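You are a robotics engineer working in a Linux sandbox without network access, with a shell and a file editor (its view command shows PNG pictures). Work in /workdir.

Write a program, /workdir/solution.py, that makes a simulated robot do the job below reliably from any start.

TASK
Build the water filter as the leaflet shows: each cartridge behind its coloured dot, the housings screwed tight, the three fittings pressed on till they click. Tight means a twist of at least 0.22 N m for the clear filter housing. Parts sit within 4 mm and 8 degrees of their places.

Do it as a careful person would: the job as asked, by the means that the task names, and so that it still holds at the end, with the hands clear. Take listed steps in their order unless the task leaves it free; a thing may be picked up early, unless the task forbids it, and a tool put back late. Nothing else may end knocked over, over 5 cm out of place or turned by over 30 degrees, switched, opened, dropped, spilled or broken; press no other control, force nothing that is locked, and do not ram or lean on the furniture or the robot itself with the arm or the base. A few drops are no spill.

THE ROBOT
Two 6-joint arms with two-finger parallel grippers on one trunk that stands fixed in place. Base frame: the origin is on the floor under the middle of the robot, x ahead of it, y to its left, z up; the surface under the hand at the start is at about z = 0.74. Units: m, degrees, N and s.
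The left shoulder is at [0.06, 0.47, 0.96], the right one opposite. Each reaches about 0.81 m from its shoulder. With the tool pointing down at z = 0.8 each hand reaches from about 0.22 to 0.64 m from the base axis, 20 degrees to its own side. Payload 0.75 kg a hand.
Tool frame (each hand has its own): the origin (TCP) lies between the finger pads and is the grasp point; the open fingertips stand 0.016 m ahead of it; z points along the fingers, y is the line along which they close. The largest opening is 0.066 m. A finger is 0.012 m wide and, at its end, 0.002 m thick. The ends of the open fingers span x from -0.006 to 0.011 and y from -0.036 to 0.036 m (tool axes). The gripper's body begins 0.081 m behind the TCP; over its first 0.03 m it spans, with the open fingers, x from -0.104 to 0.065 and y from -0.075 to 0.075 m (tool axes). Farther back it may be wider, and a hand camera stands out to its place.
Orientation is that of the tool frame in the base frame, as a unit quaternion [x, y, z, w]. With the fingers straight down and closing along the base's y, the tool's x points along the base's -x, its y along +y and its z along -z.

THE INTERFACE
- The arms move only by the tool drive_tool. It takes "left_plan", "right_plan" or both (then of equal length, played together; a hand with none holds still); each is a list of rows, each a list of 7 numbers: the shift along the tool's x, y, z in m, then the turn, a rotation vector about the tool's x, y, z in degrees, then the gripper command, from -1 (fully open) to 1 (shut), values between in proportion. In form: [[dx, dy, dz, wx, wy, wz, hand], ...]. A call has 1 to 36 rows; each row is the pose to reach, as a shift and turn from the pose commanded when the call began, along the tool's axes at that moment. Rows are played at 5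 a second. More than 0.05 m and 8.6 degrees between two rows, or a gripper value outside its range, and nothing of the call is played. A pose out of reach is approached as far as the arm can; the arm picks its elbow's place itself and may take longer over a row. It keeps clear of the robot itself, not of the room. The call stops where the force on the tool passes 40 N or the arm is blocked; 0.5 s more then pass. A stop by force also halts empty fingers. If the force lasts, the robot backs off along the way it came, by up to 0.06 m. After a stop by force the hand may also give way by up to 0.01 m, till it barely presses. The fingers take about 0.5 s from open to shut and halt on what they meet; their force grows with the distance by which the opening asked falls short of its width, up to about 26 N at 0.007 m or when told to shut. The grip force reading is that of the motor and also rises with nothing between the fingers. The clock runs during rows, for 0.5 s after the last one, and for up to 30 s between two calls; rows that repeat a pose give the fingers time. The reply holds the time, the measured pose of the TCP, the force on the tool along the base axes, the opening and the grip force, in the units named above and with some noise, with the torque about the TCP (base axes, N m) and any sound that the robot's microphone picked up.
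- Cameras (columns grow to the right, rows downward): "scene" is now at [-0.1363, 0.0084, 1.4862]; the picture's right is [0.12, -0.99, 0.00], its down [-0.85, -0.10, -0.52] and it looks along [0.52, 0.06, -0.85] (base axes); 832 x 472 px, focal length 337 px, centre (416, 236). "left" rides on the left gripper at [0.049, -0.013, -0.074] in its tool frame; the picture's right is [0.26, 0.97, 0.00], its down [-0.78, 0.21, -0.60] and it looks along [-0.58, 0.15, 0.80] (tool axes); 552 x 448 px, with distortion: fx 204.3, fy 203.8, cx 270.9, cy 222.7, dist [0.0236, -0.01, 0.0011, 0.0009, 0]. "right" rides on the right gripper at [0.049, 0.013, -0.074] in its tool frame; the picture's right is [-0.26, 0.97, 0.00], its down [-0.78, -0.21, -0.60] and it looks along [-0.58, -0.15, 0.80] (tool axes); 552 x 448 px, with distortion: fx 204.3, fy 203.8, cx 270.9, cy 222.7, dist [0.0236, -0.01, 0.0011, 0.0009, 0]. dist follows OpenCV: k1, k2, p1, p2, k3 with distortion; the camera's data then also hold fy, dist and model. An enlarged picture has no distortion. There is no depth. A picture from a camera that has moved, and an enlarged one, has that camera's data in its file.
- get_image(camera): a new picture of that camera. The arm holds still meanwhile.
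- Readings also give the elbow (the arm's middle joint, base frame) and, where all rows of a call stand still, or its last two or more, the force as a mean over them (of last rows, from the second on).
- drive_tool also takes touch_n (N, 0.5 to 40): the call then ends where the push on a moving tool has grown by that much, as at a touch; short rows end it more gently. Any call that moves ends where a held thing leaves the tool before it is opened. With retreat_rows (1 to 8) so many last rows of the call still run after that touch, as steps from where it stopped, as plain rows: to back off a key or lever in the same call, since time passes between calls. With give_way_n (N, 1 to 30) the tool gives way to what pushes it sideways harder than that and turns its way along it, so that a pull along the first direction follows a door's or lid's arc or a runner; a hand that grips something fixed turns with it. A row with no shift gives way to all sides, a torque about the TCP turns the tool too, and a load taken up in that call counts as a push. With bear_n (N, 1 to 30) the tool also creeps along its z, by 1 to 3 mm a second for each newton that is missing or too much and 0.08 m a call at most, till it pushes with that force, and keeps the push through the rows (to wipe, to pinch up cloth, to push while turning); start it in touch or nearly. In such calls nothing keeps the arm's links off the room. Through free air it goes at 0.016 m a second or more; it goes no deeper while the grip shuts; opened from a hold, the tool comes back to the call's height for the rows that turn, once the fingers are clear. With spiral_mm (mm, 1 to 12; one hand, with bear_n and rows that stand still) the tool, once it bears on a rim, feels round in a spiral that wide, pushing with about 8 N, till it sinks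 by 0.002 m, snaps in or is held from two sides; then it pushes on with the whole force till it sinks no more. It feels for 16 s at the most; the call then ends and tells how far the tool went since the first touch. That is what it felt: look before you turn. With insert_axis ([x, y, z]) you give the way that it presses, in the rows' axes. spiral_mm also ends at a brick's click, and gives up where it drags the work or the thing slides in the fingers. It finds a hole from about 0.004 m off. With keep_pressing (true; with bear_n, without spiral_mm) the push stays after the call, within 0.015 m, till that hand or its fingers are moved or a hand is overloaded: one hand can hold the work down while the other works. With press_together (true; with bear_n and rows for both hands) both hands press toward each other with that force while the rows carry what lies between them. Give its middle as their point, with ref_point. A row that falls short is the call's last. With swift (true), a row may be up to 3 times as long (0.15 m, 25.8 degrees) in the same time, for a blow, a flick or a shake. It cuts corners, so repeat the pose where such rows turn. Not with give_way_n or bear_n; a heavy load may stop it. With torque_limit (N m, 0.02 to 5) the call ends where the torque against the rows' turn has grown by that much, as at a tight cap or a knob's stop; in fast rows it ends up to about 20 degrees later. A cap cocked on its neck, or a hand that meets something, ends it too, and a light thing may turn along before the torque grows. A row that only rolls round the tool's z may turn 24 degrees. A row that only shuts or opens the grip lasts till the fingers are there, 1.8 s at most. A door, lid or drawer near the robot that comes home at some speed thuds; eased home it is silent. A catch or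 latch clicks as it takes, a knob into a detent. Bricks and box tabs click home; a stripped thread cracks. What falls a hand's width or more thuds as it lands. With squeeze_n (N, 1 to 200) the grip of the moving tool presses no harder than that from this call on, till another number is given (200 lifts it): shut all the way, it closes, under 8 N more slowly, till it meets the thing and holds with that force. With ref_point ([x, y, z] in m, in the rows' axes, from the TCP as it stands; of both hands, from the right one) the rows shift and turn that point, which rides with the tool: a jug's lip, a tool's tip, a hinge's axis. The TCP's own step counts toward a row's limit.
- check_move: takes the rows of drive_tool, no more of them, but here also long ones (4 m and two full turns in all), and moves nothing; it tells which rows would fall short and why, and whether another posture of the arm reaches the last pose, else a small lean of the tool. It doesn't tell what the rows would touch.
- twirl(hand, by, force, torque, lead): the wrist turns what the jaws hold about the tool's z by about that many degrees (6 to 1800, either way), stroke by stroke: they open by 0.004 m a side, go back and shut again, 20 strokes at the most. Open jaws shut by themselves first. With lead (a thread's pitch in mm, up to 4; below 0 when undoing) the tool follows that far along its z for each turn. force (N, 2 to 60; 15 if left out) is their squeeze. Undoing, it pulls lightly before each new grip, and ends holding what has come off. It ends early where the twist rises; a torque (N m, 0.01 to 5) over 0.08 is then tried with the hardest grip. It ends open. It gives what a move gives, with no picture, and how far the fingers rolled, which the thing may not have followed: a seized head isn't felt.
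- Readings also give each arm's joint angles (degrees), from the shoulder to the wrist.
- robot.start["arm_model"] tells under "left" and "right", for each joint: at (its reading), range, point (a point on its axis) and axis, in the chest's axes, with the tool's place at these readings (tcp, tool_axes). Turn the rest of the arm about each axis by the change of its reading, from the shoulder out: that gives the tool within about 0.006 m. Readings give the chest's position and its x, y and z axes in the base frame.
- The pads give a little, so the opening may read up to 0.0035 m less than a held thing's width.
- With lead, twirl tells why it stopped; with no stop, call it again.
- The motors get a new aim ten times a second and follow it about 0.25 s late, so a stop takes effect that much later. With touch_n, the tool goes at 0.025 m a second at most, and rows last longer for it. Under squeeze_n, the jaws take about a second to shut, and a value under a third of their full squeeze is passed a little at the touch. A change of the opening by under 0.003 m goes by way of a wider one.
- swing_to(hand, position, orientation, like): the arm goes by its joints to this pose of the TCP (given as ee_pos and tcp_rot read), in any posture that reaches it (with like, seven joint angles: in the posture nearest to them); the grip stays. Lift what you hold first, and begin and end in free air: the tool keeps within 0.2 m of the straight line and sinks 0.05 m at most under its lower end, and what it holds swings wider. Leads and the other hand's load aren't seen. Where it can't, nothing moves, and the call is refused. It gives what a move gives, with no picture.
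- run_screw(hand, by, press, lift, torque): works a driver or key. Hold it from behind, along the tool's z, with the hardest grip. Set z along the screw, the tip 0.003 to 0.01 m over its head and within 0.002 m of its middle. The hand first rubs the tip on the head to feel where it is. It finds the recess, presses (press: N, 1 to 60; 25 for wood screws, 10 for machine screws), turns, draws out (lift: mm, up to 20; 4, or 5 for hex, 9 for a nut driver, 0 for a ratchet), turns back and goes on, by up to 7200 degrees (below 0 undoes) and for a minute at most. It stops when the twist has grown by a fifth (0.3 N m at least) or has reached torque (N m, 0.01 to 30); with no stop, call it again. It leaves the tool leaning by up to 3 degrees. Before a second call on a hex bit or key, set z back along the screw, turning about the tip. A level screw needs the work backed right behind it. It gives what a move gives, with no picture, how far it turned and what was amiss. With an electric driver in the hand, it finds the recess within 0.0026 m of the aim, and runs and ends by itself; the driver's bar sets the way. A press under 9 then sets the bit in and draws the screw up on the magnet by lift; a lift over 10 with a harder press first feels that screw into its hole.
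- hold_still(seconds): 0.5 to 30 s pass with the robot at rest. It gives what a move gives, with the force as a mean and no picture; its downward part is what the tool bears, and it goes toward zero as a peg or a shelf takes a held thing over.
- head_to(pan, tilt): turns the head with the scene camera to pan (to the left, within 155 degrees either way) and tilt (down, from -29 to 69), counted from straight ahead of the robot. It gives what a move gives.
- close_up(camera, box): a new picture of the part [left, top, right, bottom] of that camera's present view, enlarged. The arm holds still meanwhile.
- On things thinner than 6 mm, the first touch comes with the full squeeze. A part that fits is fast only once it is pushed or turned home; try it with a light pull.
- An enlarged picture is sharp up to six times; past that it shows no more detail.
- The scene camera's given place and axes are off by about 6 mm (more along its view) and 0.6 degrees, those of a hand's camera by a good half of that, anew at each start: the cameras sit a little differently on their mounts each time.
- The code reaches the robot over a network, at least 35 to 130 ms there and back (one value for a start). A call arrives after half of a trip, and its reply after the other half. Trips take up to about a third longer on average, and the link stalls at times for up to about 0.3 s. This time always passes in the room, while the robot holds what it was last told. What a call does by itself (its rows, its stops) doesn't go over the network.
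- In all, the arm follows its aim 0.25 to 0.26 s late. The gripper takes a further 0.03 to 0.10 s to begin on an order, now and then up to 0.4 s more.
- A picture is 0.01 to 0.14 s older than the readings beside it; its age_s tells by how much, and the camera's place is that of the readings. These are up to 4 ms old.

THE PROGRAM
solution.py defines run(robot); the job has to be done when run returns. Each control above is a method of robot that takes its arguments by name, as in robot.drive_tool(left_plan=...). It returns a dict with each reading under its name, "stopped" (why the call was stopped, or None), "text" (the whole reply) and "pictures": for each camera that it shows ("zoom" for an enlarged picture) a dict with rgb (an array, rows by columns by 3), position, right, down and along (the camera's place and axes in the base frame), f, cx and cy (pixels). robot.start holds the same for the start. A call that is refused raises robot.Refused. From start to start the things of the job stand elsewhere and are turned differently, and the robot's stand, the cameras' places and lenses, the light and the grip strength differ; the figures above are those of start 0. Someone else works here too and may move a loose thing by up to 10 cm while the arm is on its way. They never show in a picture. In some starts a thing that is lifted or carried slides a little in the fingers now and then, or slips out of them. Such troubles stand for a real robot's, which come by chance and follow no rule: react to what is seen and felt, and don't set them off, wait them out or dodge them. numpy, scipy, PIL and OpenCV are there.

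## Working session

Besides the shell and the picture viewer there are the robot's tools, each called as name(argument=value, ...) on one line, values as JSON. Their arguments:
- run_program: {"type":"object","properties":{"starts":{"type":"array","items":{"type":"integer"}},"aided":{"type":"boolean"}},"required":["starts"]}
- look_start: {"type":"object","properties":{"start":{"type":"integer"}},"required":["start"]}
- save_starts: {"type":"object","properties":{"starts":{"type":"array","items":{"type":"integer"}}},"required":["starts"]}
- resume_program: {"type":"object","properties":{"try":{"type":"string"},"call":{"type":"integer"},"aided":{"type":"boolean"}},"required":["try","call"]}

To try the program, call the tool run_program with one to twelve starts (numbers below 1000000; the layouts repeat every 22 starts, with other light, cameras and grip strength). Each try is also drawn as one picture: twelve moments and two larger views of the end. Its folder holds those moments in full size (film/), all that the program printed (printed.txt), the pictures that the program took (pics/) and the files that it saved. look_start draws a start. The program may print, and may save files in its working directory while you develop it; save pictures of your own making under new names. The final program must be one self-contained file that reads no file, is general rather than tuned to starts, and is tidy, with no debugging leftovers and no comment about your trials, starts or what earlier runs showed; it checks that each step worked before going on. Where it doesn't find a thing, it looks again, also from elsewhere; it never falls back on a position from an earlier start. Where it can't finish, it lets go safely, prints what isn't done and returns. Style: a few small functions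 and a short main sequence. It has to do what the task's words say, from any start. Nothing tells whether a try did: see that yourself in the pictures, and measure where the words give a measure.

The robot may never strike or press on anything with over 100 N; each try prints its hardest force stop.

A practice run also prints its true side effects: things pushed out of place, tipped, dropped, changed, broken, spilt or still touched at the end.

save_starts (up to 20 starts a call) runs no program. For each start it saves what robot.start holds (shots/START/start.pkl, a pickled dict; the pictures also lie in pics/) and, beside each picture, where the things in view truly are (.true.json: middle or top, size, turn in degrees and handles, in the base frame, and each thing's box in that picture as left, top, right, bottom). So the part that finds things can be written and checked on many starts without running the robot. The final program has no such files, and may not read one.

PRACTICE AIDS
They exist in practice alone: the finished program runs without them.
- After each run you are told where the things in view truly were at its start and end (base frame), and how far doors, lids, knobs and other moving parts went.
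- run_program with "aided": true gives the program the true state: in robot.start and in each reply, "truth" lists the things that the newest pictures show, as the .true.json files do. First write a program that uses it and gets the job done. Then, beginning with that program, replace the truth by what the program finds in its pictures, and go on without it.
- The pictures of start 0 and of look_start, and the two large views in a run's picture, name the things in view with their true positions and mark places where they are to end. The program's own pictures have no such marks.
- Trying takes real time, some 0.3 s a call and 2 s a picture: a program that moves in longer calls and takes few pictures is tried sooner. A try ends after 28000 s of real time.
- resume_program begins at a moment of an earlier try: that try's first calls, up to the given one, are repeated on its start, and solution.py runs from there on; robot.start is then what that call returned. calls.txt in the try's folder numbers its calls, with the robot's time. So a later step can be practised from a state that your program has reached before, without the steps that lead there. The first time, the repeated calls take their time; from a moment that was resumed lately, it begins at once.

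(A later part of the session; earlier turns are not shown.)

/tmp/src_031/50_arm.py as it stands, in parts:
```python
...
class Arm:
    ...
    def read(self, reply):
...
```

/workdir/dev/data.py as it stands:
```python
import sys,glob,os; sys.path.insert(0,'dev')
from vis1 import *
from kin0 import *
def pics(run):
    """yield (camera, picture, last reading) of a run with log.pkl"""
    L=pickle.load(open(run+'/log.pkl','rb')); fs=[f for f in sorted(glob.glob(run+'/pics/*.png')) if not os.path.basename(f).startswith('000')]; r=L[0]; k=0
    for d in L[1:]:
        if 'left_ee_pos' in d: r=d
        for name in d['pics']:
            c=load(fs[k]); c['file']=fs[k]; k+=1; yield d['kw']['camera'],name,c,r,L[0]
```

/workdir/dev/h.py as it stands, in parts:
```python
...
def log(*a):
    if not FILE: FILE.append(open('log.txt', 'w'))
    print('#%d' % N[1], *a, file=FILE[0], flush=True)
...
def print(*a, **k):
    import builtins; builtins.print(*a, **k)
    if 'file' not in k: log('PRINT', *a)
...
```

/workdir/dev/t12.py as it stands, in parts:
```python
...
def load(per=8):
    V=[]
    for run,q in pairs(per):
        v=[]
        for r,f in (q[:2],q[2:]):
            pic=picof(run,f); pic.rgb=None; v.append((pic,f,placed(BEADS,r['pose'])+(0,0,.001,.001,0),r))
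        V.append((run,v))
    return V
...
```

```bash
cd /workdir; sed -n '/STEP 16/,$p' runs/031_start104/log.txt | grep -v "judge" | cut -c1-220 | head -90
```

```text
#1007 STEP 16 install knob real 3937 s
#1022   fit225 left base OK q0.33 n500 chi1.1 [-0.  -1.1 -0.  -0.3 -0.1 -0.3]
#1027   fit226 left base OK q0.40 n403 chi1.0 [ 1.6  0.3 -0.5 -0.1 -0.3  0.2]
#1036   fit227 left base BAD q0.00 n0 chi0.0 [-0.  0.  0.  0.  0.  0.]
#1043   fit228 left base OK q0.35 n436 chi0.7 [ 1.3  0.1  0.   0.1 -0.2 -0.1]
#1053   fit229 right base OK q0.36 n367 chi0.7 [ 0.4  0.5 -0.5  0.   0.1  0. ]
#1061   fit230 right base OK q0.47 n438 chi0.5 [ 0.4  0.6  0.5  0.2  0.  -0.1]
#1066   fit231 right base BAD q0.00 n0 chi0.0 [ 0. -0.  0.  0.  0.  0.]
#1077   fit232 right base OK q0.42 n410 chi0.5 [ 0.2 -0.6 -0.1 -0.   0.   0.1]
#1083 PLAN knob direct right [ 35. 160. 190.] [ 321.1 -245.9  740. ] pick cost 1.2 of 4.6
#1087   fit233 right knob OK q0.50 n109 chi0.5 [ 0.6  0.9 -0.6  0.1 -0.   0. ]
#1089   fit234 right knob OK q0.53 n148 chi0.6 [-0.4 -0.1  0.2  0.1 -0.1 -0. ]
#1094 PRINT setback: the knob is not in the fingers
#1100   fit235 scene base OK q0.37 n845 chi0.7 [-0.4 -0.3 -0.3 -0.   0.1 -0.3]
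#1111   fit236 left base OK q0.35 n499 chi0.8 [ 0.5 -1.   0.1 -0.3 -0.1  0. ]
#1116   fit237 left base OK q0.41 n465 chi1.2 [ 1.6  0.2 -0.5 -0.1 -0.3  0.3]
#1124   fit238 left base BAD q0.00 n0 chi0.0 [ 0. -0.  0.  0.  0. -0.]
#1131   fit239 left base OK q0.36 n556 chi0.6 [ 0.9 -0.1  0.1 -0.1 -0.1 -0.1]
#1141   fit240 right base OK q0.36 n360 chi0.8 [ 1.   0.2 -0.5 -0.1 -0.   0.1]
#1151   fit241 right base OK q0.48 n435 chi0.8 [ 0.7  0.4  0.2  0.1  0.1 -0. ]
#1157   fit242 right base BAD q0.00 n0 chi0.0 [ 0. -0.  0.  0.  0. -0.]
#1168   fit243 right base OK q0.41 n512 chi1.1 [ 0.  -0.   1.2  0.1 -0.1  0.3]
#1174 PLAN knob direct right [ 35. 160. 190.] [ 321.1 -245.2  740. ] pick cost 1.2 of 4.6
#1178   fit244 right knob OK q0.45 n105 chi1.9 [ 0.8  5.1 -0.6  0.2 -0.  -0. ]
#1181   fit245 right knob OK q0.50 n146 chi0.5 [-0.2  0.4  0.2  0.1 -0.1 -0. ]
#1183 PRINT setback: the knob is not in the fingers
#1188   fit246 scene base OK q0.37 n842 chi0.4 [-0.  -0.  -0.1 -0.   0.1 -0. ]
#1201   fit247 left base OK q0.36 n507 chi1.0 [ 0.9 -1.3  0.6 -0.4 -0.2 -0. ]
#1206   fit248 left base OK q0.41 n463 chi1.1 [ 1.2 -0.3 -0.2 -0.1 -0.3  0.1]
#1215   fit249 left base BAD q0.00 n0 chi0.0 [0. 0. 0. 0. 0. 0.]
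#1224   fit250 left base OK q0.36 n560 chi0.7 [ 0.7 -0.8  0.4 -0.1 -0.1 -0.2]
#1235   fit251 right base OK q0.37 n338 chi0.4 [0.5 0.6 0.1 0.1 0.  0.1]
#1244   fit252 right base OK q0.47 n452 chi0.5 [-0.1  0.1 -0.1  0.1  0.1  0. ]
#1249   fit253 right base BAD q0.00 n0 chi0.0 [ 0. -0.  0.  0.  0. -0.]
#1255 PLAN knob direct right [ 40. 150. 200.] [ 321.3 -241.2  740. ] pick cost 1.2 of 4.9
#1259   fit254 right knob OK q0.45 n120 chi2.3 [ 2.   5.8 -0.5  0.2 -0.1 -0. ]
#1262   fit255 right knob OK q0.43 n151 chi0.4 [-0.4  0.3  0.2 -0.  -0.1 -0. ]
#1265   fit256 right knob OK q0.68 n125 chi3.8 [ 0.   4.2  0.2 -0.9 -0.9 -0. ]
#1266 in hand [ 5.2  0.1 15. ] 0.0238
#1270   carried knob foot at 190 sag 10
#1272   fit257 right knob OK q0.60 n41 chi0.4 [ 0.4  0.2  0.2  0.   0.  -0. ]
#1272   fit258 right base OK q0.47 n319 chi1.0 [-1.1 -0.1  1.   0.1  0.1  0. ]
#1272   seen [-39.1 -38.5  67.1] lean [-0.4 -0.3]
#1274   fit259 right knob OK q0.65 n97 chi0.2 [-0.2  0.  -0.   0.4 -0.   0. ]
#1274   fit260 right base OK q0.46 n210 chi1.3 [-0.3  0.7  0.4 -0.   0.1  0.3]
#1274   seen [-40.5 -41.2  49.3] lean [-0.6 -0. ]
#1278   bear 12 foot in base [-42.3 -39.2  44.6] tool yaw -11 slid [ 0.2  0.2  0.1  0.4  0.  -0. ]
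#1279     drive_tool ['the right tool went since the first touch: [-0.0001, -0.0004, -0.001]', 'heard: snap', 'stopped in row 6 (right hand): sank C=M']
#1279   sunk [-41.  -40.5  27.5] [-0.9 -1.6  2. ] 0.0237
#1281   sits [-0.1 -0.3 -1.4  0.3  0.3  0.5]
#1282   fit261 right base OK q0.45 n418 chi0.8 [-0.3 -0.6 -0.6 -0.1  0.1 -0.2]
#1283   fit262 right knob OK q0.59 n125 chi2.6 [-0.2  0.9 -2.5 -0.1 -0.3  0. ]
#1283   sits [-0.1  0.7 -2.2 -0.1 -0.3  0. ]
#1283 STEP 17 install spout real 5040 s
#1287 FORGET spout [ 292.7 -209.   740. ]
#1298   fit263 left base OK q0.35 n501 chi0.9 [ 0.6 -1.  -0.2 -0.3 -0.1 -0.1]
#1303   fit264 left base OK q0.39 n469 chi1.0 [ 2.  -0.4 -0.1 -0.1 -0.3  0.2]
#1310   fit265 left base BAD q0.00 n0 chi0.0 [ 0. -0.  0.  0.  0. -0.]
#1316   fit266 left base OK q0.34 n562 chi0.7 [ 1.3 -0.4  0.6 -0.1 -0.2 -0.1]
#1328   fit267 right base OK q0.37 n355 chi0.3 [ 0.4  0.1 -0.1 -0.1 -0.   0. ]
#1341   fit268 right base OK q0.46 n455 chi0.7 [ 0.9 -0.1 -0.3  0.   0.1 -0.1]
#1348   fit269 right base BAD q0.00 n0 chi0.0 [0. 0. 0. 0. 0. 0.]
#1357   fit270 right base OK q0.40 n443 chi0.6 [ 0.5 -0.8  0.  -0.1 -0.1  0.1]
#1364 PRINT setback: no spout is to be seen
#1366   fit271 scene base OK q0.37 n857 chi0.3 [-0.  -0.  -0.1 -0.   0.  -0. ]
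#1367   fit272 scene spout BAD q0.10 n254 chi1.0 [-0.2  0.3  1.7  0.8  2.4 -4.5]
#1367 FORGET spout [477.4 -85.  768. ]
#1377   fit273 left base OK q0.34 n501 chi0.8 [ 0.4 -1.  -0.1 -0.3 -0.1 -0.1]
#1382   fit274 left base OK q0.38 n469 chi1.1 [ 2.  -0.  -0.5 -0.1 -0.4  0.2]
#1390   fit275 left base BAD q0.00 n0 chi0.0 [ 0.  0.  0.  0.  0. -0.]
#1398   fit276 left base OK q0.34 n563 chi0.6 [ 0.8 -0.6  0.5 -0.1 -0.2 -0.1]
#1401 PRINT call cap
#1401 END real 5463 s began 19195 cpu 1190
```

```bash
cd /workdir; sed -n '/STEP 16/,$p' runs/031_start106/log.txt | grep -v "judge" | cut -c1-220 | head -130
```

```text
#885 STEP 16 install knob real 3167 s
#889 PLAN knob direct right [ 35. 310.  50.] [ 399.8 -229.7  740. ] pick cost 1.1 of 4.8
#893   fit219 right knob OK q0.54 n118 chi1.6 [ 5.  -5.7 -0.4 -0.  -0.1  0. ]
#895   fit220 right knob OK q0.49 n156 chi0.5 [-0.1 -0.2 -0.   0.2 -0.   0. ]
#898   fit221 right knob OK q0.58 n112 chi2.2 [-2.1 -1.3  0.5  0.4  0.   0. ]
#899 in hand [ 2.9 -1.4  9.6] 0.0228
#901   carried knob foot at 189 sag 11
#903   fit222 right knob OK q0.35 n34 chi0.3 [-0.2 -0.1 -0.1 -0.1 -0.1 -0. ]
#903   fit223 right base OK q0.40 n383 chi2.1 [ 2.1 -3.3  1.2  0.  -0.  -0.1]
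#903   seen [-44.4 -36.   66.2] lean [-0.  -0.6]
#905   fit224 right knob OK q0.56 n99 chi0.6 [ 0.   0.   0.3 -1.  -0.5 -0. ]
#905   fit225 right base OK q0.46 n179 chi0.9 [ 0.3  0.   0.3  0.1 -0.1  0.1]
#905   seen [-44.5 -38.3  49. ] lean [-1.2  0.3]
#908   bear 12 foot in base [-42.1 -40.1  43.9] tool yaw 0 slid [-0.3  0.1  0.3 -1.1 -0.6 -0.1]
#909     drive_tool ['the right tool went since the first touch: [-0.0033, -0.0021, -0.0009]']
#909   sunk [-43.3 -41.8  27.8] [-5.1 -5.4 11.6] 0.0228
#909   bear 24 foot in base [-43.3 -41.8  27.8] tool yaw 4 slid [-0.3  0.1  0.3 -1.1 -0.6 -0.1]
#910   sunk [-42.3 -40.5  27.7] [-13.9 -15.9  24.9] 0.0229
#913   fit226 right knob OK q0.56 n110 chi0.5 [ 0.2 -0.2 -0.3  0.5  0.3  0. ]
#913   fit227 right base OK q0.35 n129 chi3.4 [-2.7 -2.5 -0.7 -0.  -0.   0.5]
#913   seen [-38.7 -35.1  38.8] lean [ 0.8 -1.3]
#916   bear 12 foot in base [-41.3 -40.5  40.3] tool yaw 0 slid [-0.2 -0.1  0.  -0.6 -0.3 -0.1]
#917     drive_tool ['the right tool went since the first touch: [-0.0032, -0.0024, -0.0107]', 'stopped in row 6 (right hand): sank C=M']
#917   sunk [-42.6 -41.3  28.4] [-1.7 -1.4  3.4] 0.0228
#917   bear 24 foot in base [-42.6 -41.3  28.4] tool yaw 1 slid [-0.2 -0.1  0.  -0.6 -0.3 -0.1]
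#918     drive_tool ['stopped in row 6 (right hand): the force on the tool passed its limit at 41 N (the readings are from after the stop) C=M']
#918   sunk [-41.9 -40.7  28.2] [-3.8 -2.5  4.1] 0.0228
#921   fit228 right knob OK q0.45 n73 chi0.5 [-0.2  0.3  0.4 -0.1  0.1  0. ]
#921   fit229 right base OK q0.37 n354 chi3.2 [-2.6 -2.9  0.4 -0.   0.2 -0.4]
#921   seen [-35.8 -37.6  71.4] lean [-2.  0.]
#923   bear 12 foot in base [-40.  -39.7  44.2] tool yaw 0 slid [-0.4  0.2  0.4 -0.7 -0.3 -0.1]
#924     drive_tool ['the right tool went since the first touch: [-0.0017, -0.001, -0.0009]']
#924   sunk [-42.2 -41.3  28.2] [6.5 8.2 7.1] 0.0228
#924   bear 24 foot in base [-42.2 -41.3  28.2] tool yaw 2 slid [-0.4  0.2  0.4 -0.7 -0.3 -0.1]
#925   sunk [-41.7 -40.9  28. ] [-11.1 -10.7  24.9] 0.0229
#928   fit230 right knob OK q0.20 n98 chi2.3 [ 0.9 -0.2  2.1  0.1  0.9  0. ]
#928   fit231 right knob OK q0.21 n99 chi1.0 [0.8 0.1 2.3 0.1 1.7 0. ]
#928   fit232 right knob OK q0.51 n80 chi1.5 [ 5.5 -7.6 -0.2  2.9 11.   0.1]
#928   fit233 right base OK q0.23 n117 chi3.2 [-1.4 -1.3 -2.6  0.   0.4 -0. ]
#928   fit234 right base OK q0.21 n177 chi3.4 [-10.2  -9.6   0.    0.   -0.1  -0.1]
#928   seen [-29.8 -46.9  30.8] lean [10.2  6.7]
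#932   bear 12 foot in base [-41.  -41.6  41.6] tool yaw 0 slid [ 5.1 -7.4  0.3  2.2 10.6 -0.1]
#933     drive_tool ['the right tool went since the first touch: [0.0027, 0.0066, -0.0024]']
#933   sunk [-37.7 -35.   39.1] [7.  0.7 9.3] 0.0229
#934 PRINT setback: the knob does not go home
#938   carried knob foot at 112 sag 22
#940   fit235 right knob OK q0.43 n63 chi2.6 [ 0.2 -1.1  2.3 -0.5 -1.7 -0. ]
#941   bear 2 foot in base [-148.5  -61.6    6.6] tool yaw 110 slid [ 5.7 -8.5  2.4  1.8  9.  -0.1]
#942   sunk [-148.3  -61.7    4. ] [-3.7 -2.8  4.9] 0.0228
#949   fit236 scene base OK q0.27 n1344 chi4.0 [-13.1 -10.   -0.3   0.   -0.    0.5]
#950 FORGET knob [391.5 -31.3 740. ]
#951 PLAN knob direct right [ 35. 340.  10.] [404.6 -55.8 740. ] pick cost 1.0 of 4.7
#955   fit237 right knob OK q0.60 n125 chi0.9 [ 1.7 -2.7 -0.   0.2 -0.1  0. ]
#957   fit238 right knob OK q0.60 n162 chi1.0 [ 0.1  0.3  0.5  0.3 -0.1  0. ]
#963   fit239 right knob OK q0.53 n116 chi1.1 [-0.3 -1.   0.4  0.4 -0.  -0. ]
#964 in hand [ 2.5 -1.3  9.6] 0.0241
#966   carried knob foot at 190 sag 10
#968   fit240 right knob OK q0.47 n37 chi0.3 [-0.2 -0.3  0.  -0.  -0.2 -0. ]
#968   fit241 right base OK q0.36 n362 chi1.4 [ 0.3 -1.9  0.6  0.   0.1  0.1]
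#968   seen [-43.1 -36.6  65.8] lean [-0.5 -1. ]
#970   fit242 right knob OK q0.61 n106 chi0.3 [ 0.3  0.  -0.1 -0.3 -0.2  0. ]
#970   fit243 right base OK q0.48 n109 chi2.0 [-0.2 -0.2  0.7  0.1 -0.1 -0.5]
#970   seen [-43.9 -39.4  47.9] lean [-0.   0.4]
#976   bear 12 foot in base [-42.1 -40.9  42.2] tool yaw -11 slid [ 0.  -0.2  0.  -0.3 -0.4 -0. ]
#977     drive_tool ['the right tool went since the first touch: [-0.0003, -0.0006, -0.0011]', 'heard: snap', 'stopped in row 6 (right hand): sank C=M']
#977   sunk [-40.3 -40.7  27.6] [-1.7 -1.  -0.5] 0.0241
#979   sits [ 1.5 -1.1 -0.3 -0.1 -0.5 -0.2]
#980   fit244 right base OK q0.37 n411 chi0.7 [ 0.4 -0.5 -0.1 -0.1  0.   0.3]
#981   fit245 right knob OK q0.62 n145 chi3.0 [ 0.5 -1.2 -2.8  0.3  0.1  0.1]
#981   sits [ 0.3 -0.8 -2.3  0.2  0.2 -0. ]
#981 STEP 17 install spout real 3802 s
#985 PLAN spout direct right [ 60.  50. -55.] [ 461.4 -218.6  740. ] pick cost 1.6 of 7.7
#989   fit246 right spout OK q0.36 n190 chi1.4 [ 1.4  6.2 -0.2  0.1  0.2  1.5]
#992   fit247 right spout OK q0.30 n194 chi0.4 [ 0.1  0.4  0.4  0.  -0.  -0.2]
#992   fit248 right spout OK q0.30 n195 chi0.4 [ 0.1  0.4  0.4  0.  -0.   0. ]
#995   fit249 right spout OK q0.30 n160 chi1.0 [0.6 0.1 0.4 0.2 0.5 0.1]
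#995   fit250 right spout OK q0.31 n159 chi0.5 [ 0.6  0.6  0.3  0.7  0.4 -0.1]
#996 in hand [ 3.5 -0.9 11. ] 0.0068
#999   carried spout foot at 191 sag 9
#1001   fit251 right spout OK q0.36 n138 chi1.1 [ 0.9  0.   0.6  0.2 -0.7  0.1]
#1001   fit252 right base OK q0.28 n180 chi1.8 [ 0.8  0.8  3.   0.2 -0.1 -0. ]
#1001   fit253 right base OK q0.36 n161 chi2.0 [-0.7 -0.8  3.   0.3 -0.3  1.4]
#1001   seen [-43.1 -98.3  65.5] lean [0.4 0.4]
#1003   fit254 right spout OK q0.36 n160 chi0.3 [ 0.3  0.1 -0.   0.2 -0.2  0.1]
#1003   fit255 right base OK q0.33 n150 chi1.3 [-0.2  0.6  0.2 -0.2  0.   0.2]
#1003   fit256 right base OK q0.38 n149 chi1.1 [-2.1 -0.2  0.3  0.  -0.1  1.7]
#1003   seen [-41.1 -97.9  49.6] lean [-0.3 -0.1]
#1010   bear 12 foot in base [ -41.5 -100.3   45. ] tool yaw -10 slid [ 1.1  0.   0.6  0.4 -0.8  0.2]
#1011     drive_tool ['the right tool went since the first touch: [-0.0028, -0.0024, -0.0035]']
#1011   sunk [ -40.5 -100.9   35.6] [1.9 0.9 8.4] 0.0069
#1014   fit257 right spout OK q0.33 n165 chi3.4 [-0.8  1.6  2.9 -1.5  1.1  0.2]
#1014   fit258 right spout OK q0.36 n167 chi1.7 [-1.6  1.6  4.1  0.9  1.5 -0.1]
#1014   fit259 right base OK q0.36 n163 chi0.6 [ 0.2  0.2  0.6  0.1 -0.1  0. ]
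#1014   seen [-47.1 -95.3  50.1] lean [ 2.5 -1.1]
#1018   bear 12 foot in base [-41.5 -99.6  44.6] tool yaw -10 slid [ 0.3  1.6  3.3 -1.2  0.3  0.4]
#1019     drive_tool ['the right tool went since the first touch: [0.002, 0.001, -0.0036]']
#1019   sunk [-37.3 -97.7  35.5] [ 0.2 -0.9  7.7] 0.0068
#1022   fit260 right spout OK q0.32 n169 chi1.4 [-0.  -0.3  1.6 -0.1  0.4  0. ]
#1022   fit261 right spout OK q0.33 n177 chi0.7 [-0.2 -1.1  2.2 -0.4  0.4  0.1]
#1022   fit262 right spout OK q0.35 n175 chi0.3 [ 0.7 -0.9  1.5 -2.1 -0.2  0.7]
#1022   fit263 right base OK q0.38 n160 chi0.6 [ 0.2  0.4  0.3  0.2 -0.1  0.1]
#1022   seen [ -37.  -102.8   52.4] lean [-0.3 -0.9]
#1027   bear 12 foot in base [-41.1 -99.   43.7] tool yaw -10 slid [ 0.2  1.3  4.7 -1.3  0.7  0.4]
#1028     drive_tool ['the right tool went since the first touch: [-0.0001, 0.0013, -0.0127]', 'heard: snap', 'stopped in row 6 (right hand): sank C=M']
#1028   sunk [-38.3 -96.6  24.3] [ 2.2  1.1 -1.9] 0.0068
#1030   sits [-3.6  3.8 -3.7  1.3  0.4 -0.2]
#1031   fit264 right base OK q0.35 n537 chi3.9 [ 4.5  1.9  1.1 -0.  -0.1 -2.4]
#1032   fit265 right spout OK q0.40 n190 chi1.5 [-0.8  0.  -1.1  0.  -0.3  2.1]
#1032   sits [-0.6 -0.  -0.9 -0.  -0.3  2.1]
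#1032 PRINT The water filter is built.
#1036 END real 4119 s began 19264 cpu 342
```

```bash
cd /workdir; cat dev/m.py; r=runs/031_start106; python3 dev/m.py /tmp/a.jpg 3 1 $r/fit246_spout.jpg $r/fit250_spout.jpg $r/fit254_spout.jpg $r/fit262_spout.jpg $r/fit264_base.jpg $r/fit265_spout.jpg; ls $r/film
```

```text
import sys,glob
from PIL import Image, ImageDraw
# montage: out cols scale files...
out,cols,sc=sys.argv[1],int(sys.argv[2]),float(sys.argv[3]); fs=sys.argv[4:]
ims=[Image.open(f).convert('RGB') for f in fs]
ims=[i.resize((int(i.width*sc),int(i.height*sc)),Image.LANCZOS) if sc!=1 else i for i in ims]
w=max(i.width for i in ims);h=max(i.height for i in ims)
W=Image.new('RGB',(w*cols,h*((len(ims)+cols-1)//cols)))
for j,i in enumerate(ims):
    W.paste(i,((j%cols)*w,(j//cols)*h)); ImageDraw.Draw(W).text(((j%cols)*w+3,(j//cols)*h+2),fs[j].split('/')[-1][:-4],fill=(255,255,0))
W.save(out)
00_0s.png
01_43s.png
02_91s.png
03_174s.png
04_274s.png
05_426s.png
06_623s.png
07_767s.png
08_944s.png
09_1229s.png
10_1514s.png
11_1851s.png
```

View /tmp/a.jpg

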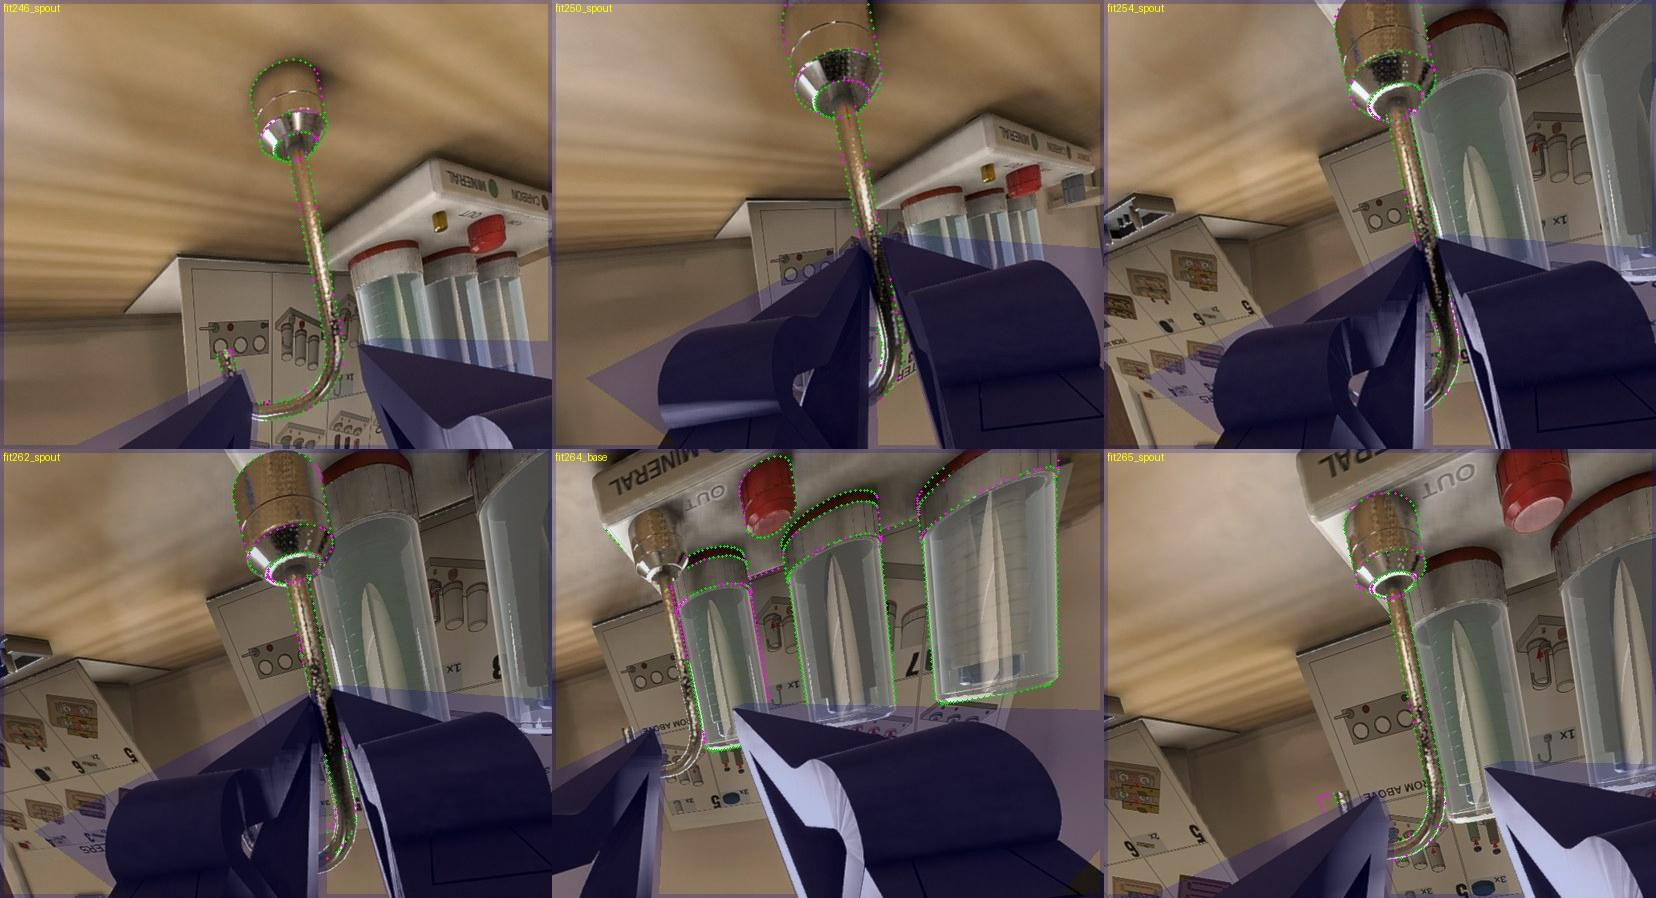

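```bash
cd /workdir; grep -nE "STEP|PLAN|PRINT|FORGET|spout" runs/031_start104/log.txt | cut -c1-170 | awk 'NR<=75'
```

```text
10:#44 STEP 0 install ring real 71 s
51:#59   judge spout 0.27/0.25 [ 327.8 -112.5] -40 f742
52:#59   judge spout 0.19/0.16 [465.6 262.4] -131 f742
53:#59   judge spout 0.26/0.34 [ 307.9 -107.7] -19 f742
54:#60   judge spout 0.41/0.46 [ 318.8 -110.9] -35 f1958
55:#60   judge spout 0.27/0.26 [ 328.8 -113.4] -45 f1958
56:#60   judge spout 0.25/0.29 [ 310.  -108.8] -30 f1958
57:#60 PLAN ring direct left [ 25.  50. 260.] [362.9 165.6 740. ] pick cost 2.0 of 6.1
88:#98 STEP 1 install ring real 264 s
89:#102 PLAN ring direct left [ 15. 300.  20.] [375.7   4.9 740. ] pick cost 1.5 of 4.4
120:#136 STEP 2 install ring real 389 s
121:#140 PLAN ring direct left [ 40. 310. 350.] [414.5 268.1 740. ] pick cost 3.6 of 11.3
155:#179 STEP 3 install black cartridge real 599 s
156:#183 PLAN black cartridge direct left [ 30. 260.  60.] [496.5 260.9 740. ] pick cost 0.6 of 3.1
174:#210 STEP 4 install white cartridge real 711 s
175:#214 PLAN white cartridge direct left [ 15. 330. 350.] [461.2 190.3 740. ] pick cost 0.4 of 1.8
196:#238 STEP 5 install green cartridge real 790 s
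197:#242 PLAN green cartridge direct left [ 60. 290.  60.] [646.1 270.1 740. ] pick cost 1.2 of 11.0
217:#272 STEP 6 install end piece real 891 s
218:#278 PLAN end piece direct left [ 30.  30. 290.] [360.2  73.8 740. ] pick cost 1.7 of 6.3
239:#307 STEP 7 install end piece real 992 s
240:#311 PLAN end piece direct left [ 15. 320.   0.] [525.  181.4 740. ] pick cost 1.6 of 5.3
260:#339 STEP 8 install end piece real 1106 s
261:#343 PLAN end piece direct left [ 50. 350. 320.] [584.  200.7 740. ] pick cost 3.7 of 10.2
283:#369 STEP 9 install housing real 1205 s
284:#373 PLAN housing direct right [ 40. 100. 320.] [ 519.1 -289.2  740. ] pick cost 0.7 of 5.7
302:#404 STEP 10 screw housing real 1330 s
335:#499 STEP 11 install housing real 1732 s
336:#503 PLAN housing direct left [ 60. 270.   0.] [ 438.2 -165.3  740. ] pick cost 6.7 of 11.6
356:#532 STEP 12 screw housing real 1829 s
388:#622 STEP 13 install housing real 2221 s
389:#626 FORGET knob [ 319.7 -245.7  740. ]
390:#626   judge spout 0.05/0.06 [ 314.2 -114.2] -34 f742
391:#626 FORGET spout [ 318.8 -110.9  740. ]
396:#627   judge spout 0.23/0.25 [ 541.  -167.1] -5 f742
397:#627   judge spout 0.27/0.35 [ 534.7 -212.7] 162 f742
398:#627   judge spout 0.20/0.26 [610.9  65.4] 173 f742
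399:#627   judge spout 0.16/0.20 [615.4 -41.3] -169 f742
400:#628   judge spout 0.21/0.20 [ 540.4 -167.5] -13 f1958
401:#629   judge spout 0.10/0.14 [611.9  63.7] -166 f1958
402:#629   judge spout 0.25/0.21 [ 499.4 -373.9] -161 f742
403:#629   judge spout 0.21/0.21 [ 539.6 -166.8] -6 f742
404:#629   judge spout 0.18/0.22 [ 349.  -363.5] 45 f742
405:#630   judge spout 0.17/0.23 [792.8 233.3] 10 f1958
406:#631   judge spout 0.14/0.12 [ 498.6 -373. ] 95 f1945
408:#636   judge spout 0.09/0.10 [447.7  -1. ] 105 f198
409:#636   judge spout 0.09/0.12 [439.8  46.4] 94 f198
410:#636   judge spout 0.08/0.09 [446.9  34.4] 100 f198
411:#636   judge spout 0.08/0.09 [446.2  18. ] 110 f198
412:#636   judge spout 0.11/0.14 [440.6  43.1] 103 f198
413:#636   judge spout 0.08/0.08 [447.9  -3.2] 104 f198
414:#636   judge spout 0.09/0.12 [438.5  31.5] 96 f198
415:#636   judge spout 0.09/0.10 [445.8  19.2] 110 f198
417:#641   judge spout 0.16/0.20 [ 617.9 -304. ] -85 f227
418:#641   judge spout 0.00/0.00 [ 600.6 -180.7] 107 f227
419:#641   judge spout 0.23/0.29 [ 618.6 -316. ] -72 f227
420:#641   judge spout 0.00/0.00 [ 598.3 -169.6] 98 f227
421:#642   judge spout 0.19/0.25 [ 623.  -317.8] -75 f1207
422:#642   judge spout 0.19/0.24 [ 620.6 -305.3] -84 f1207
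423:#642   judge spout 0.00/0.00 [ 599.9 -177.7] 98 f227
424:#642   judge spout 0.21/0.27 [ 618.3 -311.9] -72 f227
425:#642   judge spout 0.15/0.19 [ 616.5 -300. ] -84 f227
426:#642   judge spout 0.19/0.21 [ 647.3 -333.1] 120 f227
428:#647   judge spout 0.16/0.18 [610.2 213. ] -14 f264
429:#647   judge spout 0.20/0.25 [595. 214.] -10 f264
430:#647   judge spout 0.19/0.25 [575.7 215.9] -11 f264
431:#647   judge spout 0.18/0.23 [562.3 217.1] -2 f264
432:#648   judge spout 0.12/0.14 [593.  209.3] -5 f1058
433:#649   judge spout 0.08/0.10 [579.5 216.1] 175 f1045
434:#649   judge spout 0.08/0.10 [566.3 217.4] 175 f1045
435:#649   judge spout 0.17/0.19 [608.4 213.2] -14 f264
436:#649   judge spout 0.20/0.26 [591.6 214.2] -10 f264
437:#649   judge spout 0.14/0.15 [618.2 211.5] -13 f264
438:#649   judge spout 0.19/0.25 [561.4 217.1] -2 f264
440:#654   judge spout 0.17/0.21 [597.1  49.1] 154 f198
```

```bash
cd /workdir; python3 dev/m.py /tmp/a.jpg 3 0.62 runs/031_start104/film/{00,03,05,06,07,08,09,10,11}*.png; python3 -c "
from PIL import Image; print(Image.open('/tmp/a.jpg').size)"
```

```text
(1188, 744)
```

View /tmp/a.jpg

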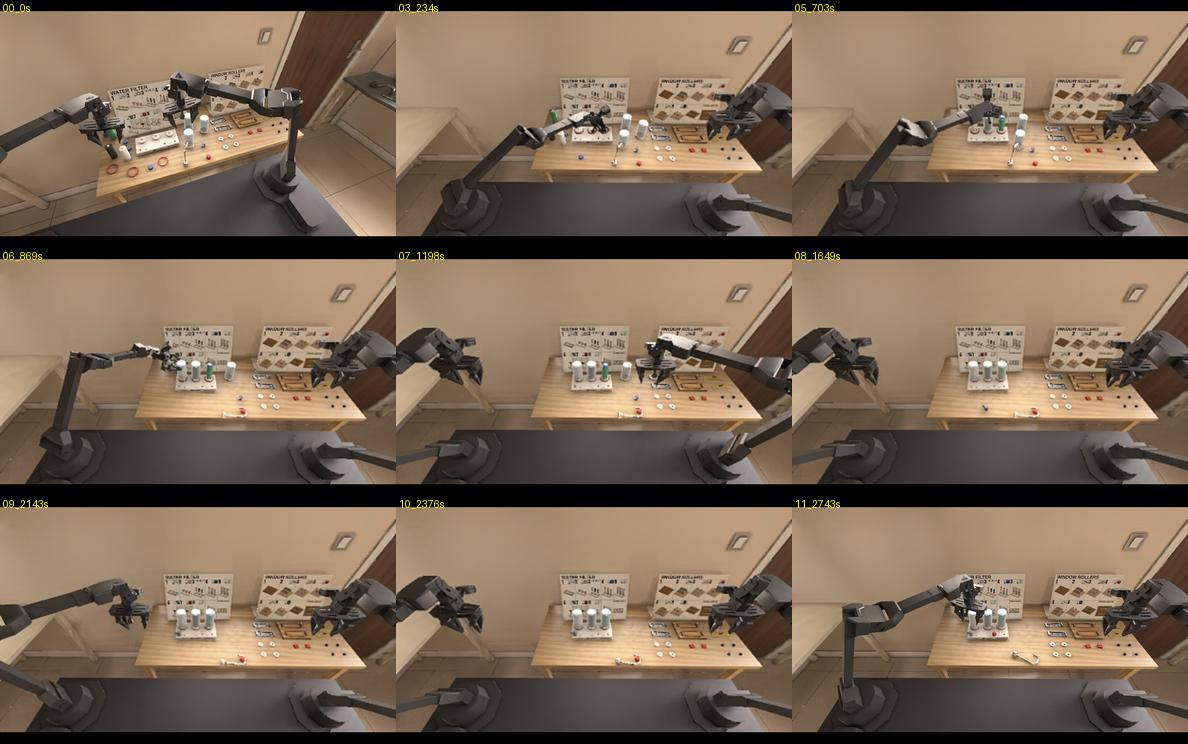

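```bash
cd /workdir; sed -n '/^#499 STEP/,/^#622 STEP/p' runs/031_start104/log.txt | grep -v "judge\|stroke \|housing OK" | cut -c1-200 | head -30; ls runs/031_start104/pics | awk -F_ '$1>=495 && $1<=535' | grep png | tr '\n' ' '; grep -E "STEP" runs/031_start104/log.txt | tail -6
```

```text
#499 STEP 11 install housing real 1732 s
#503 PLAN housing direct left [ 60. 270.   0.] [ 438.2 -165.3  740. ] pick cost 6.7 of 11.6
#513 in hand [ 5.   0.1 12.4] 0.0537
#515   carried housing foot at 129 sag 37
#516   carried housing foot at 210 sag 19
#517   carried housing foot at 190 sag 12
#519   fit145 left base OK q0.57 n18 chi0.3 [ 0.4 -0.1 -0.1  0.  -0.   0.4]
#519   seen [ 25.8 186.2 177.1] lean [-0.4  0.1]
#524   fit147 left base OK q0.45 n71 chi0.8 [-1.1  0.8 -0.6  0.1 -0.  -0.3]
#524   seen [21.9 81.3 51.9] lean [-0.2  0.3]
#527   bear 3 foot in base [22.8 82.9 46.1] tool yaw -91 slid [-0.  -0.1 -0.3 -0.1 -0.   0. ]
#528   sunk [22.6 82.8 39.9] [-2.4  1.9  2.4] 0.0537
#530   sits [ 0.3 -0.3  0.2 -0.1  0.2  0.1]
#531   fit148 left base OK q0.41 n96 chi0.5 [ 0.2 -0.5 -0.4 -0.  -0.   0.3]
#532   sits [ 0.1  0.  -0.6  0.1  0.1  0. ]
#532 STEP 12 screw housing real 1829 s
#532 STROKES left 25.0 [   0. -100.]
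#602     drive_tool ['stopped in row 20 (left hand): the torque grew by the amount asked C=M']
#611     drive_tool ['stopped in row 3 (left hand): the torque grew by the amount asked C=M']
#619     drive_tool ['stopped in row 3 (left hand): the torque grew by the amount asked C=M']
#622 STEP 13 install housing real 2221 s
500_zoom.png 507_zoom.png 513_zoom.png 519_zoom.png 526_zoom.png 532_zoom.png #532 STEP 12 screw housing real 1829 s
#622 STEP 13 install housing real 2221 s
#727 STEP 14 screw housing real 2645 s
#818 STEP 15 install elbow real 3127 s
#1007 STEP 16 install knob real 3937 s
#1283 STEP 17 install spout real 5040 s
```

```bash
cd /workdir; sed -n '/^#499 STEP/,/^#519/p' runs/031_start104/log.txt | grep -v "judge" | cut -c1-200; sed -n '499,520p' runs/031_start104/calls.txt | cut -c1-100 | tr '\n' ';'; r=runs/031_start104; ls $r/fit14[0-5]*; python3 dev/m.py /tmp/a.jpg 3 0.8 $r/pics/{500,507,513,519}_zoom.png $r/fit14[1-2]*
```

```text
#499 STEP 11 install housing real 1732 s
#503 PLAN housing direct left [ 60. 270.   0.] [ 438.2 -165.3  740. ] pick cost 6.7 of 11.6
#507   fit141 left housing OK q0.41 n56 chi0.6 [ 0.2 -2.1  0.7 -0.1 -0.  -0. ]
#509   fit142 left housing OK q0.52 n126 chi2.9 [-0.1 -0.4  2.4 -0.3 -0.1 -0. ]
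#512   fit143 left housing OK q0.57 n110 chi1.0 [ 0.3  0.1 -0.8 -0.   0.2  0. ]
#513 in hand [ 5.   0.1 12.4] 0.0537
#515   carried housing foot at 129 sag 37
#516   carried housing foot at 210 sag 19
#517   carried housing foot at 190 sag 12
#519   fit144 left housing OK q0.41 n110 chi0.3 [-0.  -0.1 -0.3 -0.1  0.  -0. ]
499 827.5 s drive_tool;500 827.6 s close_up;501 829.0 s drive_tool;502 831.6 s swing_to;503 832.8 s drive_tool;504 832.9 s close_up;505 835.2 s drive_tool;506 835.3 s close_up;507 837.0 s drive_tool;508 838.5 s drive_tool;509 838.6 s close_up;510 840.7 s drive_tool;511 843.0 s drive_tool;512 844.1 s swing_to;513 845.9 s swing_to;514 847.0 s swing_to;515 848.0 s drive_tool;516 848.0 s close_up;517 853.4 s drive_tool;518 854.4 s drive_tool;519 855.8 s drive_tool;520 857.6 s drive_tool;runs/031_start104/fit140_housing.jpg
runs/031_start104/fit141_housing.jpg
runs/031_start104/fit142_housing.jpg
runs/031_start104/fit143_housing.jpg
runs/031_start104/fit144_housing.jpg
runs/031_start104/fit145_base.jpg
```

View /tmp/a.jpg

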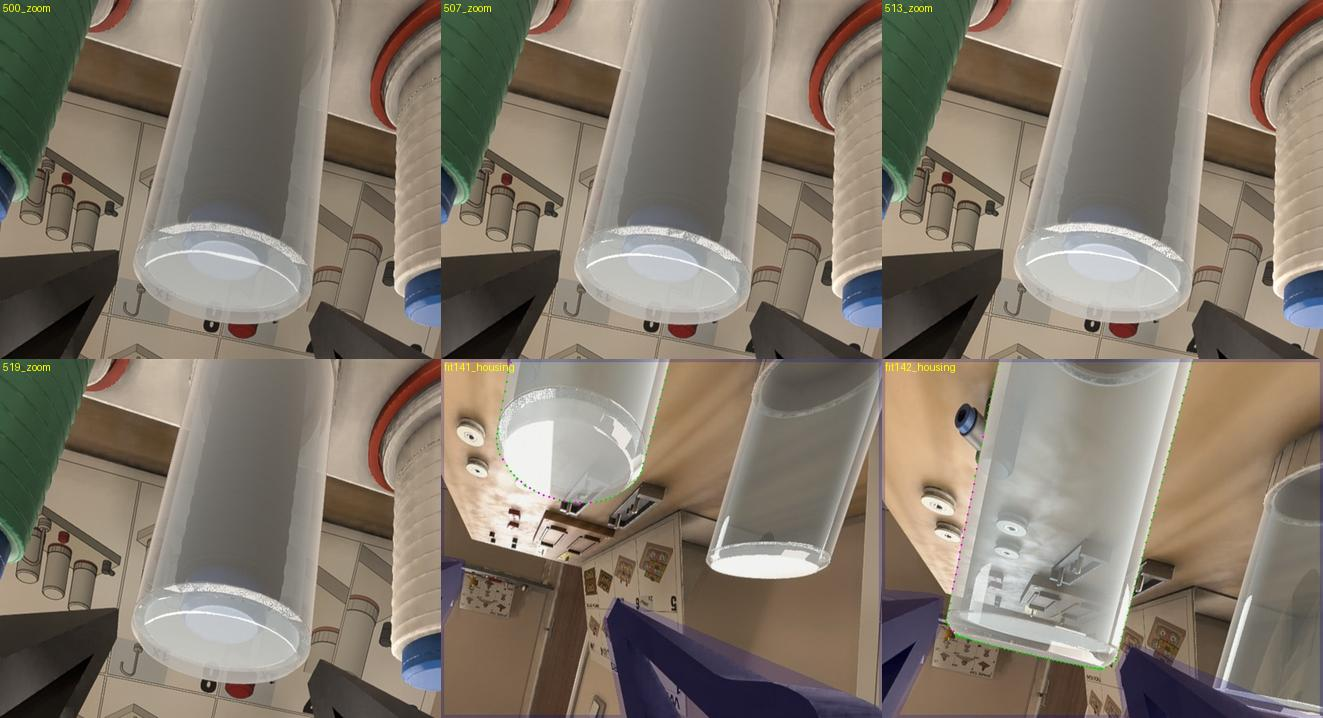

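```bash
cd /workdir; cat dev/mock.py | head -70; cat dev/lib.py; ls runs/031_start104/state11*
```

```text
# smoke test of solution.py on a kinematic stand-in: python3 dev/mock.py START
import pickle,json,sys,os,copy
G={}; exec(compile(open('/workdir/solution.py').read(),'solution.py','exec'),G); globals().update({k:v for k,v in G.items() if not k.startswith('__')})
st=int(sys.argv[1]); os.makedirs('/tmp/mock%d'%st,exist_ok=True); os.chdir('/tmp/mock%d'%st)
class Mock:
    class Refused(Exception): pass
    def __init__(s):
        s.start=pickle.load(open(f'/workdir/shots/{st}/start.pkl','rb')); s.things=json.load(open(f'/workdir/shots/{st}/pics/000_scene.true.json'))['things']
        s.r={k:v for k,v in s.start.items()}; s.r['text']=''; s.T={h:frame(s.r[h+'_ee_pos'],Rotation.from_quat(s.r[h+'_tcp_rot']).as_rotvec()) for h in('left','right')}; s.held=0.03
    def out(s):
        for h,T in s.T.items(): s.r[h+'_ee_pos']=T[:3,3].tolist(); s.r[h+'_tcp_rot']=Rotation.from_matrix(T[:3,:3]).as_quat().tolist()
        return dict(s.r)
    def drive_tool(s,**k):
        json.dumps(k)
        for h in s.T:
            rows=k.get(h+'_plan')
            if rows:
                assert len(rows)<=36; P=[np.eye(4)]+[frame(r[:3],np.radians(r[3:6])) for r in rows]
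                for a,b in zip(P,P[1:]): d=difference(b,a); assert norm(d[:3])<.05 and norm(d[3:])<.15,d
                s.T[h]=s.T[h]@P[-1]; s.r[h+'_gripper_width']=max((1-rows[-1][6])*.033,s.held)
        return s.out()
    def swing_to(s,hand,position,orientation,like): s.T[hand]=frame(position,Rotation.from_quat(orientation).as_rotvec()); s.r[hand+'_joint angles']=like; return s.out()
    def close_up(s,camera,box): return {'text':'','pictures':{'zoom':s.start['pictures'][camera]}}
    def __getattr__(s,n): return lambda **k:(json.dumps(k),s.out())[1]
m=Mock()
def fakefit(picture,model,pose,spread):
    linearise(picture,model,pose,spread); f=Fit(pose,np.zeros(6),np.eye(6)*.1,.5,.5); G.get('LAST',{})['f']=f,spread; return f
G['fit']=fakefit; G['draw']=lambda *a:None

_pick=pick
def pick(b,part,g): m.held=part.shape.grip_width-.001; return _pick(b,part,g)
G['pick']=pick
def truth_parts(T):
    for t in T:
        for sh in EASIEST_FIRST+[BASE]:
            if sh.name in t['name']:
                yaw=radians(t['yaw']+{ELBOW:180,BASE:90}.get(sh,0)); off={'elbow':.0077,'spout':.0225}.get(sh.name,0)
                yield sh,frame((t['centre'][0]-off*np.cos(yaw),t['centre'][1]-off*np.sin(yaw),TABLE),UP*yaw)
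import glob
f=glob.glob(f'/workdir/runs/018_start{st+22}/truth.pkl'); TP=list(truth_parts(pickle.load(open(f[0],'rb')) if f else m.things))
def fb(b):
    for sh,T in TP:
        t=b.base if sh is BASE else [p for p in b.parts if p.shape is sh and p.anchor is None][0]; t.put(T,deviations(1,1))
    b.origin=b.base.pose(); b.dots=np.eye(3)*9
G['find_base']=fb; G['survey']=lambda *a:None; G['read_base']=lambda *a:True
_bear=Arm.bear
def bear(a,force,*r,**k):
    _bear(a,force,*r,**k); h=G['LAST']['b'].held(a); dz=(G['LAST'].get('z') or TABLE)-h[0].pose()[2,3] if h else -.004
    m.T[a.side]=raised(m.T[a.side],dz); a.read(m.out()); a.command=a.reading; return True
Arm.bear=bear
_insert=insert
def insert(b,p,seat,place): G['LAST']['z']=seat_pose(seat)[2,3]; r=_insert(b,p,seat,place); G['LAST']['z']=None; return r
G['insert']=insert
G['stroke']=lambda arm,axis,angle:(20,True) if G['LAST'].update(k=G['LAST'].get('k',0)+1) or G['LAST']['k']%3==1 else (0.1,True)
if len(sys.argv)>2: Bench.look=lambda *a:True; G['save_state']=lambda b:None
run(m)
import glob,sys,pickle,json,os,time
sys.path.insert(0,'/workdir/dev')
exec(''.join(open(f).read() for f in sorted(glob.glob('/workdir/src/*.py'))))
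from PIL import Image
import data as D
from kin0 import Kin,J as JJ
np.set_printoptions(precision=2,suppress=True,linewidth=170)
def draw(pic,model,pose,name,sc=1.5):
    px,n,c,_=linearise(pic,model,pose,np.eye(6)[:,:1]); im=pic.rgb.copy(); im[pic.usable==0]*=0.7; im[pic.usable==0,2]+=40
    im=cv2.resize(im.clip(0,255).astype(np.uint8),None,fx=sc,fy=sc,interpolation=cv2.INTER_CUBIC)
    if len(px):
      o,s=pic.nearest_edges(px,n,c,2)
      for p,oo,ss in zip(px,o,s): cv2.circle(im,tuple(((p+.5)*sc).astype(int)),1,(0,220,0) if abs(oo)<1 and ss>.3 else (255,0,255),-1)
    if name: Image.fromarray(im).save(name)
    return im
def undist(c):
    if 'dist' not in c: return c
    K=np.array([[c['f'],0,c['cx']],[0,c['fy'],c['cy']],[0,0,1]]); K2=K.copy(); K2[1,1]=c['f']
    return dict(c,rgb=cv2.undistort(c['rgb'],K,np.array(c['dist'],float),None,K2))
runs/031_start104/state11_call499.txt
```

```bash
cd /workdir; cat > dev/basemoves.py <<'E'
import pickle,sys,re,numpy as np
for run in sys.argv[1:]:
    F=[f for f in pickle.load(open(run+'/log.pkl','rb'))[0] if f['name']=='base' and f['q']>.25]
    steps=[(int(m.group(1)),m.group(2)[:1]+m.group(3)[:4]) for m in re.finditer(r'#(\d+) STEP \d+ (\w+) (\w+)',open(run+'/log.txt').read())]+[(9999,'')]
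    val=lambda f:np.r_[f['pose'][:2,3]*1000,np.degrees(np.arctan2(-f['pose'][0,1],f['pose'][1,1]))]
    out=[]
    for (c0,n),(c1,_) in zip(steps,steps[1:]):
        a=[f for f in F if f['call']<=c0][-1]; b=[f for f in F if f['call']<=c1+(25 if n[0]=='s' else 0)][-1]; d=val(b)-val(a)
        if np.hypot(*d[:2])>4 or abs(d[2])>2: out.append('%s#%d %s'%(n,c0,np.round(d).astype(int)))
    print(run[-3:],*out,sep=' | ')
E
python3 dev/basemoves.py runs/031_start*/ | sed 's/^..\/ //' ; ls -d runs/031_start*/ | tr '\n' ' '; grep -h "STEP\|END" runs/031_start91/log.txt | tail -5
```

```text
| ihous#511 [-1  6  2] | ihous#662 [0 3 2]
04/
| iring#44 [1 6 0] | ihous#633 [-1  6  2] | shous#690 [-10  32  15] | ihous#951 [-11  32  15]
| iknob#885 [-15 -15   1]
| ihous#440 [-5 -4  0] | shous#608 [ 8  2 -3] | ihous#712 [ 8  3 -3] | ielbo#839 [-3 -2 -2]
| ihous#653 [0 5 2] | shous#706 [0 7 3] | ihous#793 [-1  8  3]
88/
89/
| iring#44 [1 4 0] | shous#558 [17 18 -6] | ihous#802 [17 16 -6]
92/
| iring#44 [-4  2  0]
| shous#471 [-3  3  2]
runs/031_start100/ runs/031_start104/ runs/031_start105/ runs/031_start106/ runs/031_start20/ runs/031_start21/ runs/031_start88/ runs/031_start89/ runs/031_start91/ runs/031_start92/ runs/031_start95/ runs/031_start99/ #558 STEP 12 screw housing real 1966 s
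#802 STEP 13 install housing real 2843 s
#836 STEP 14 screw housing real 2969 s
#923 STEP 15 install elbow real 3451 s
#1013 END real 3838 s began 19224 cpu 449
```

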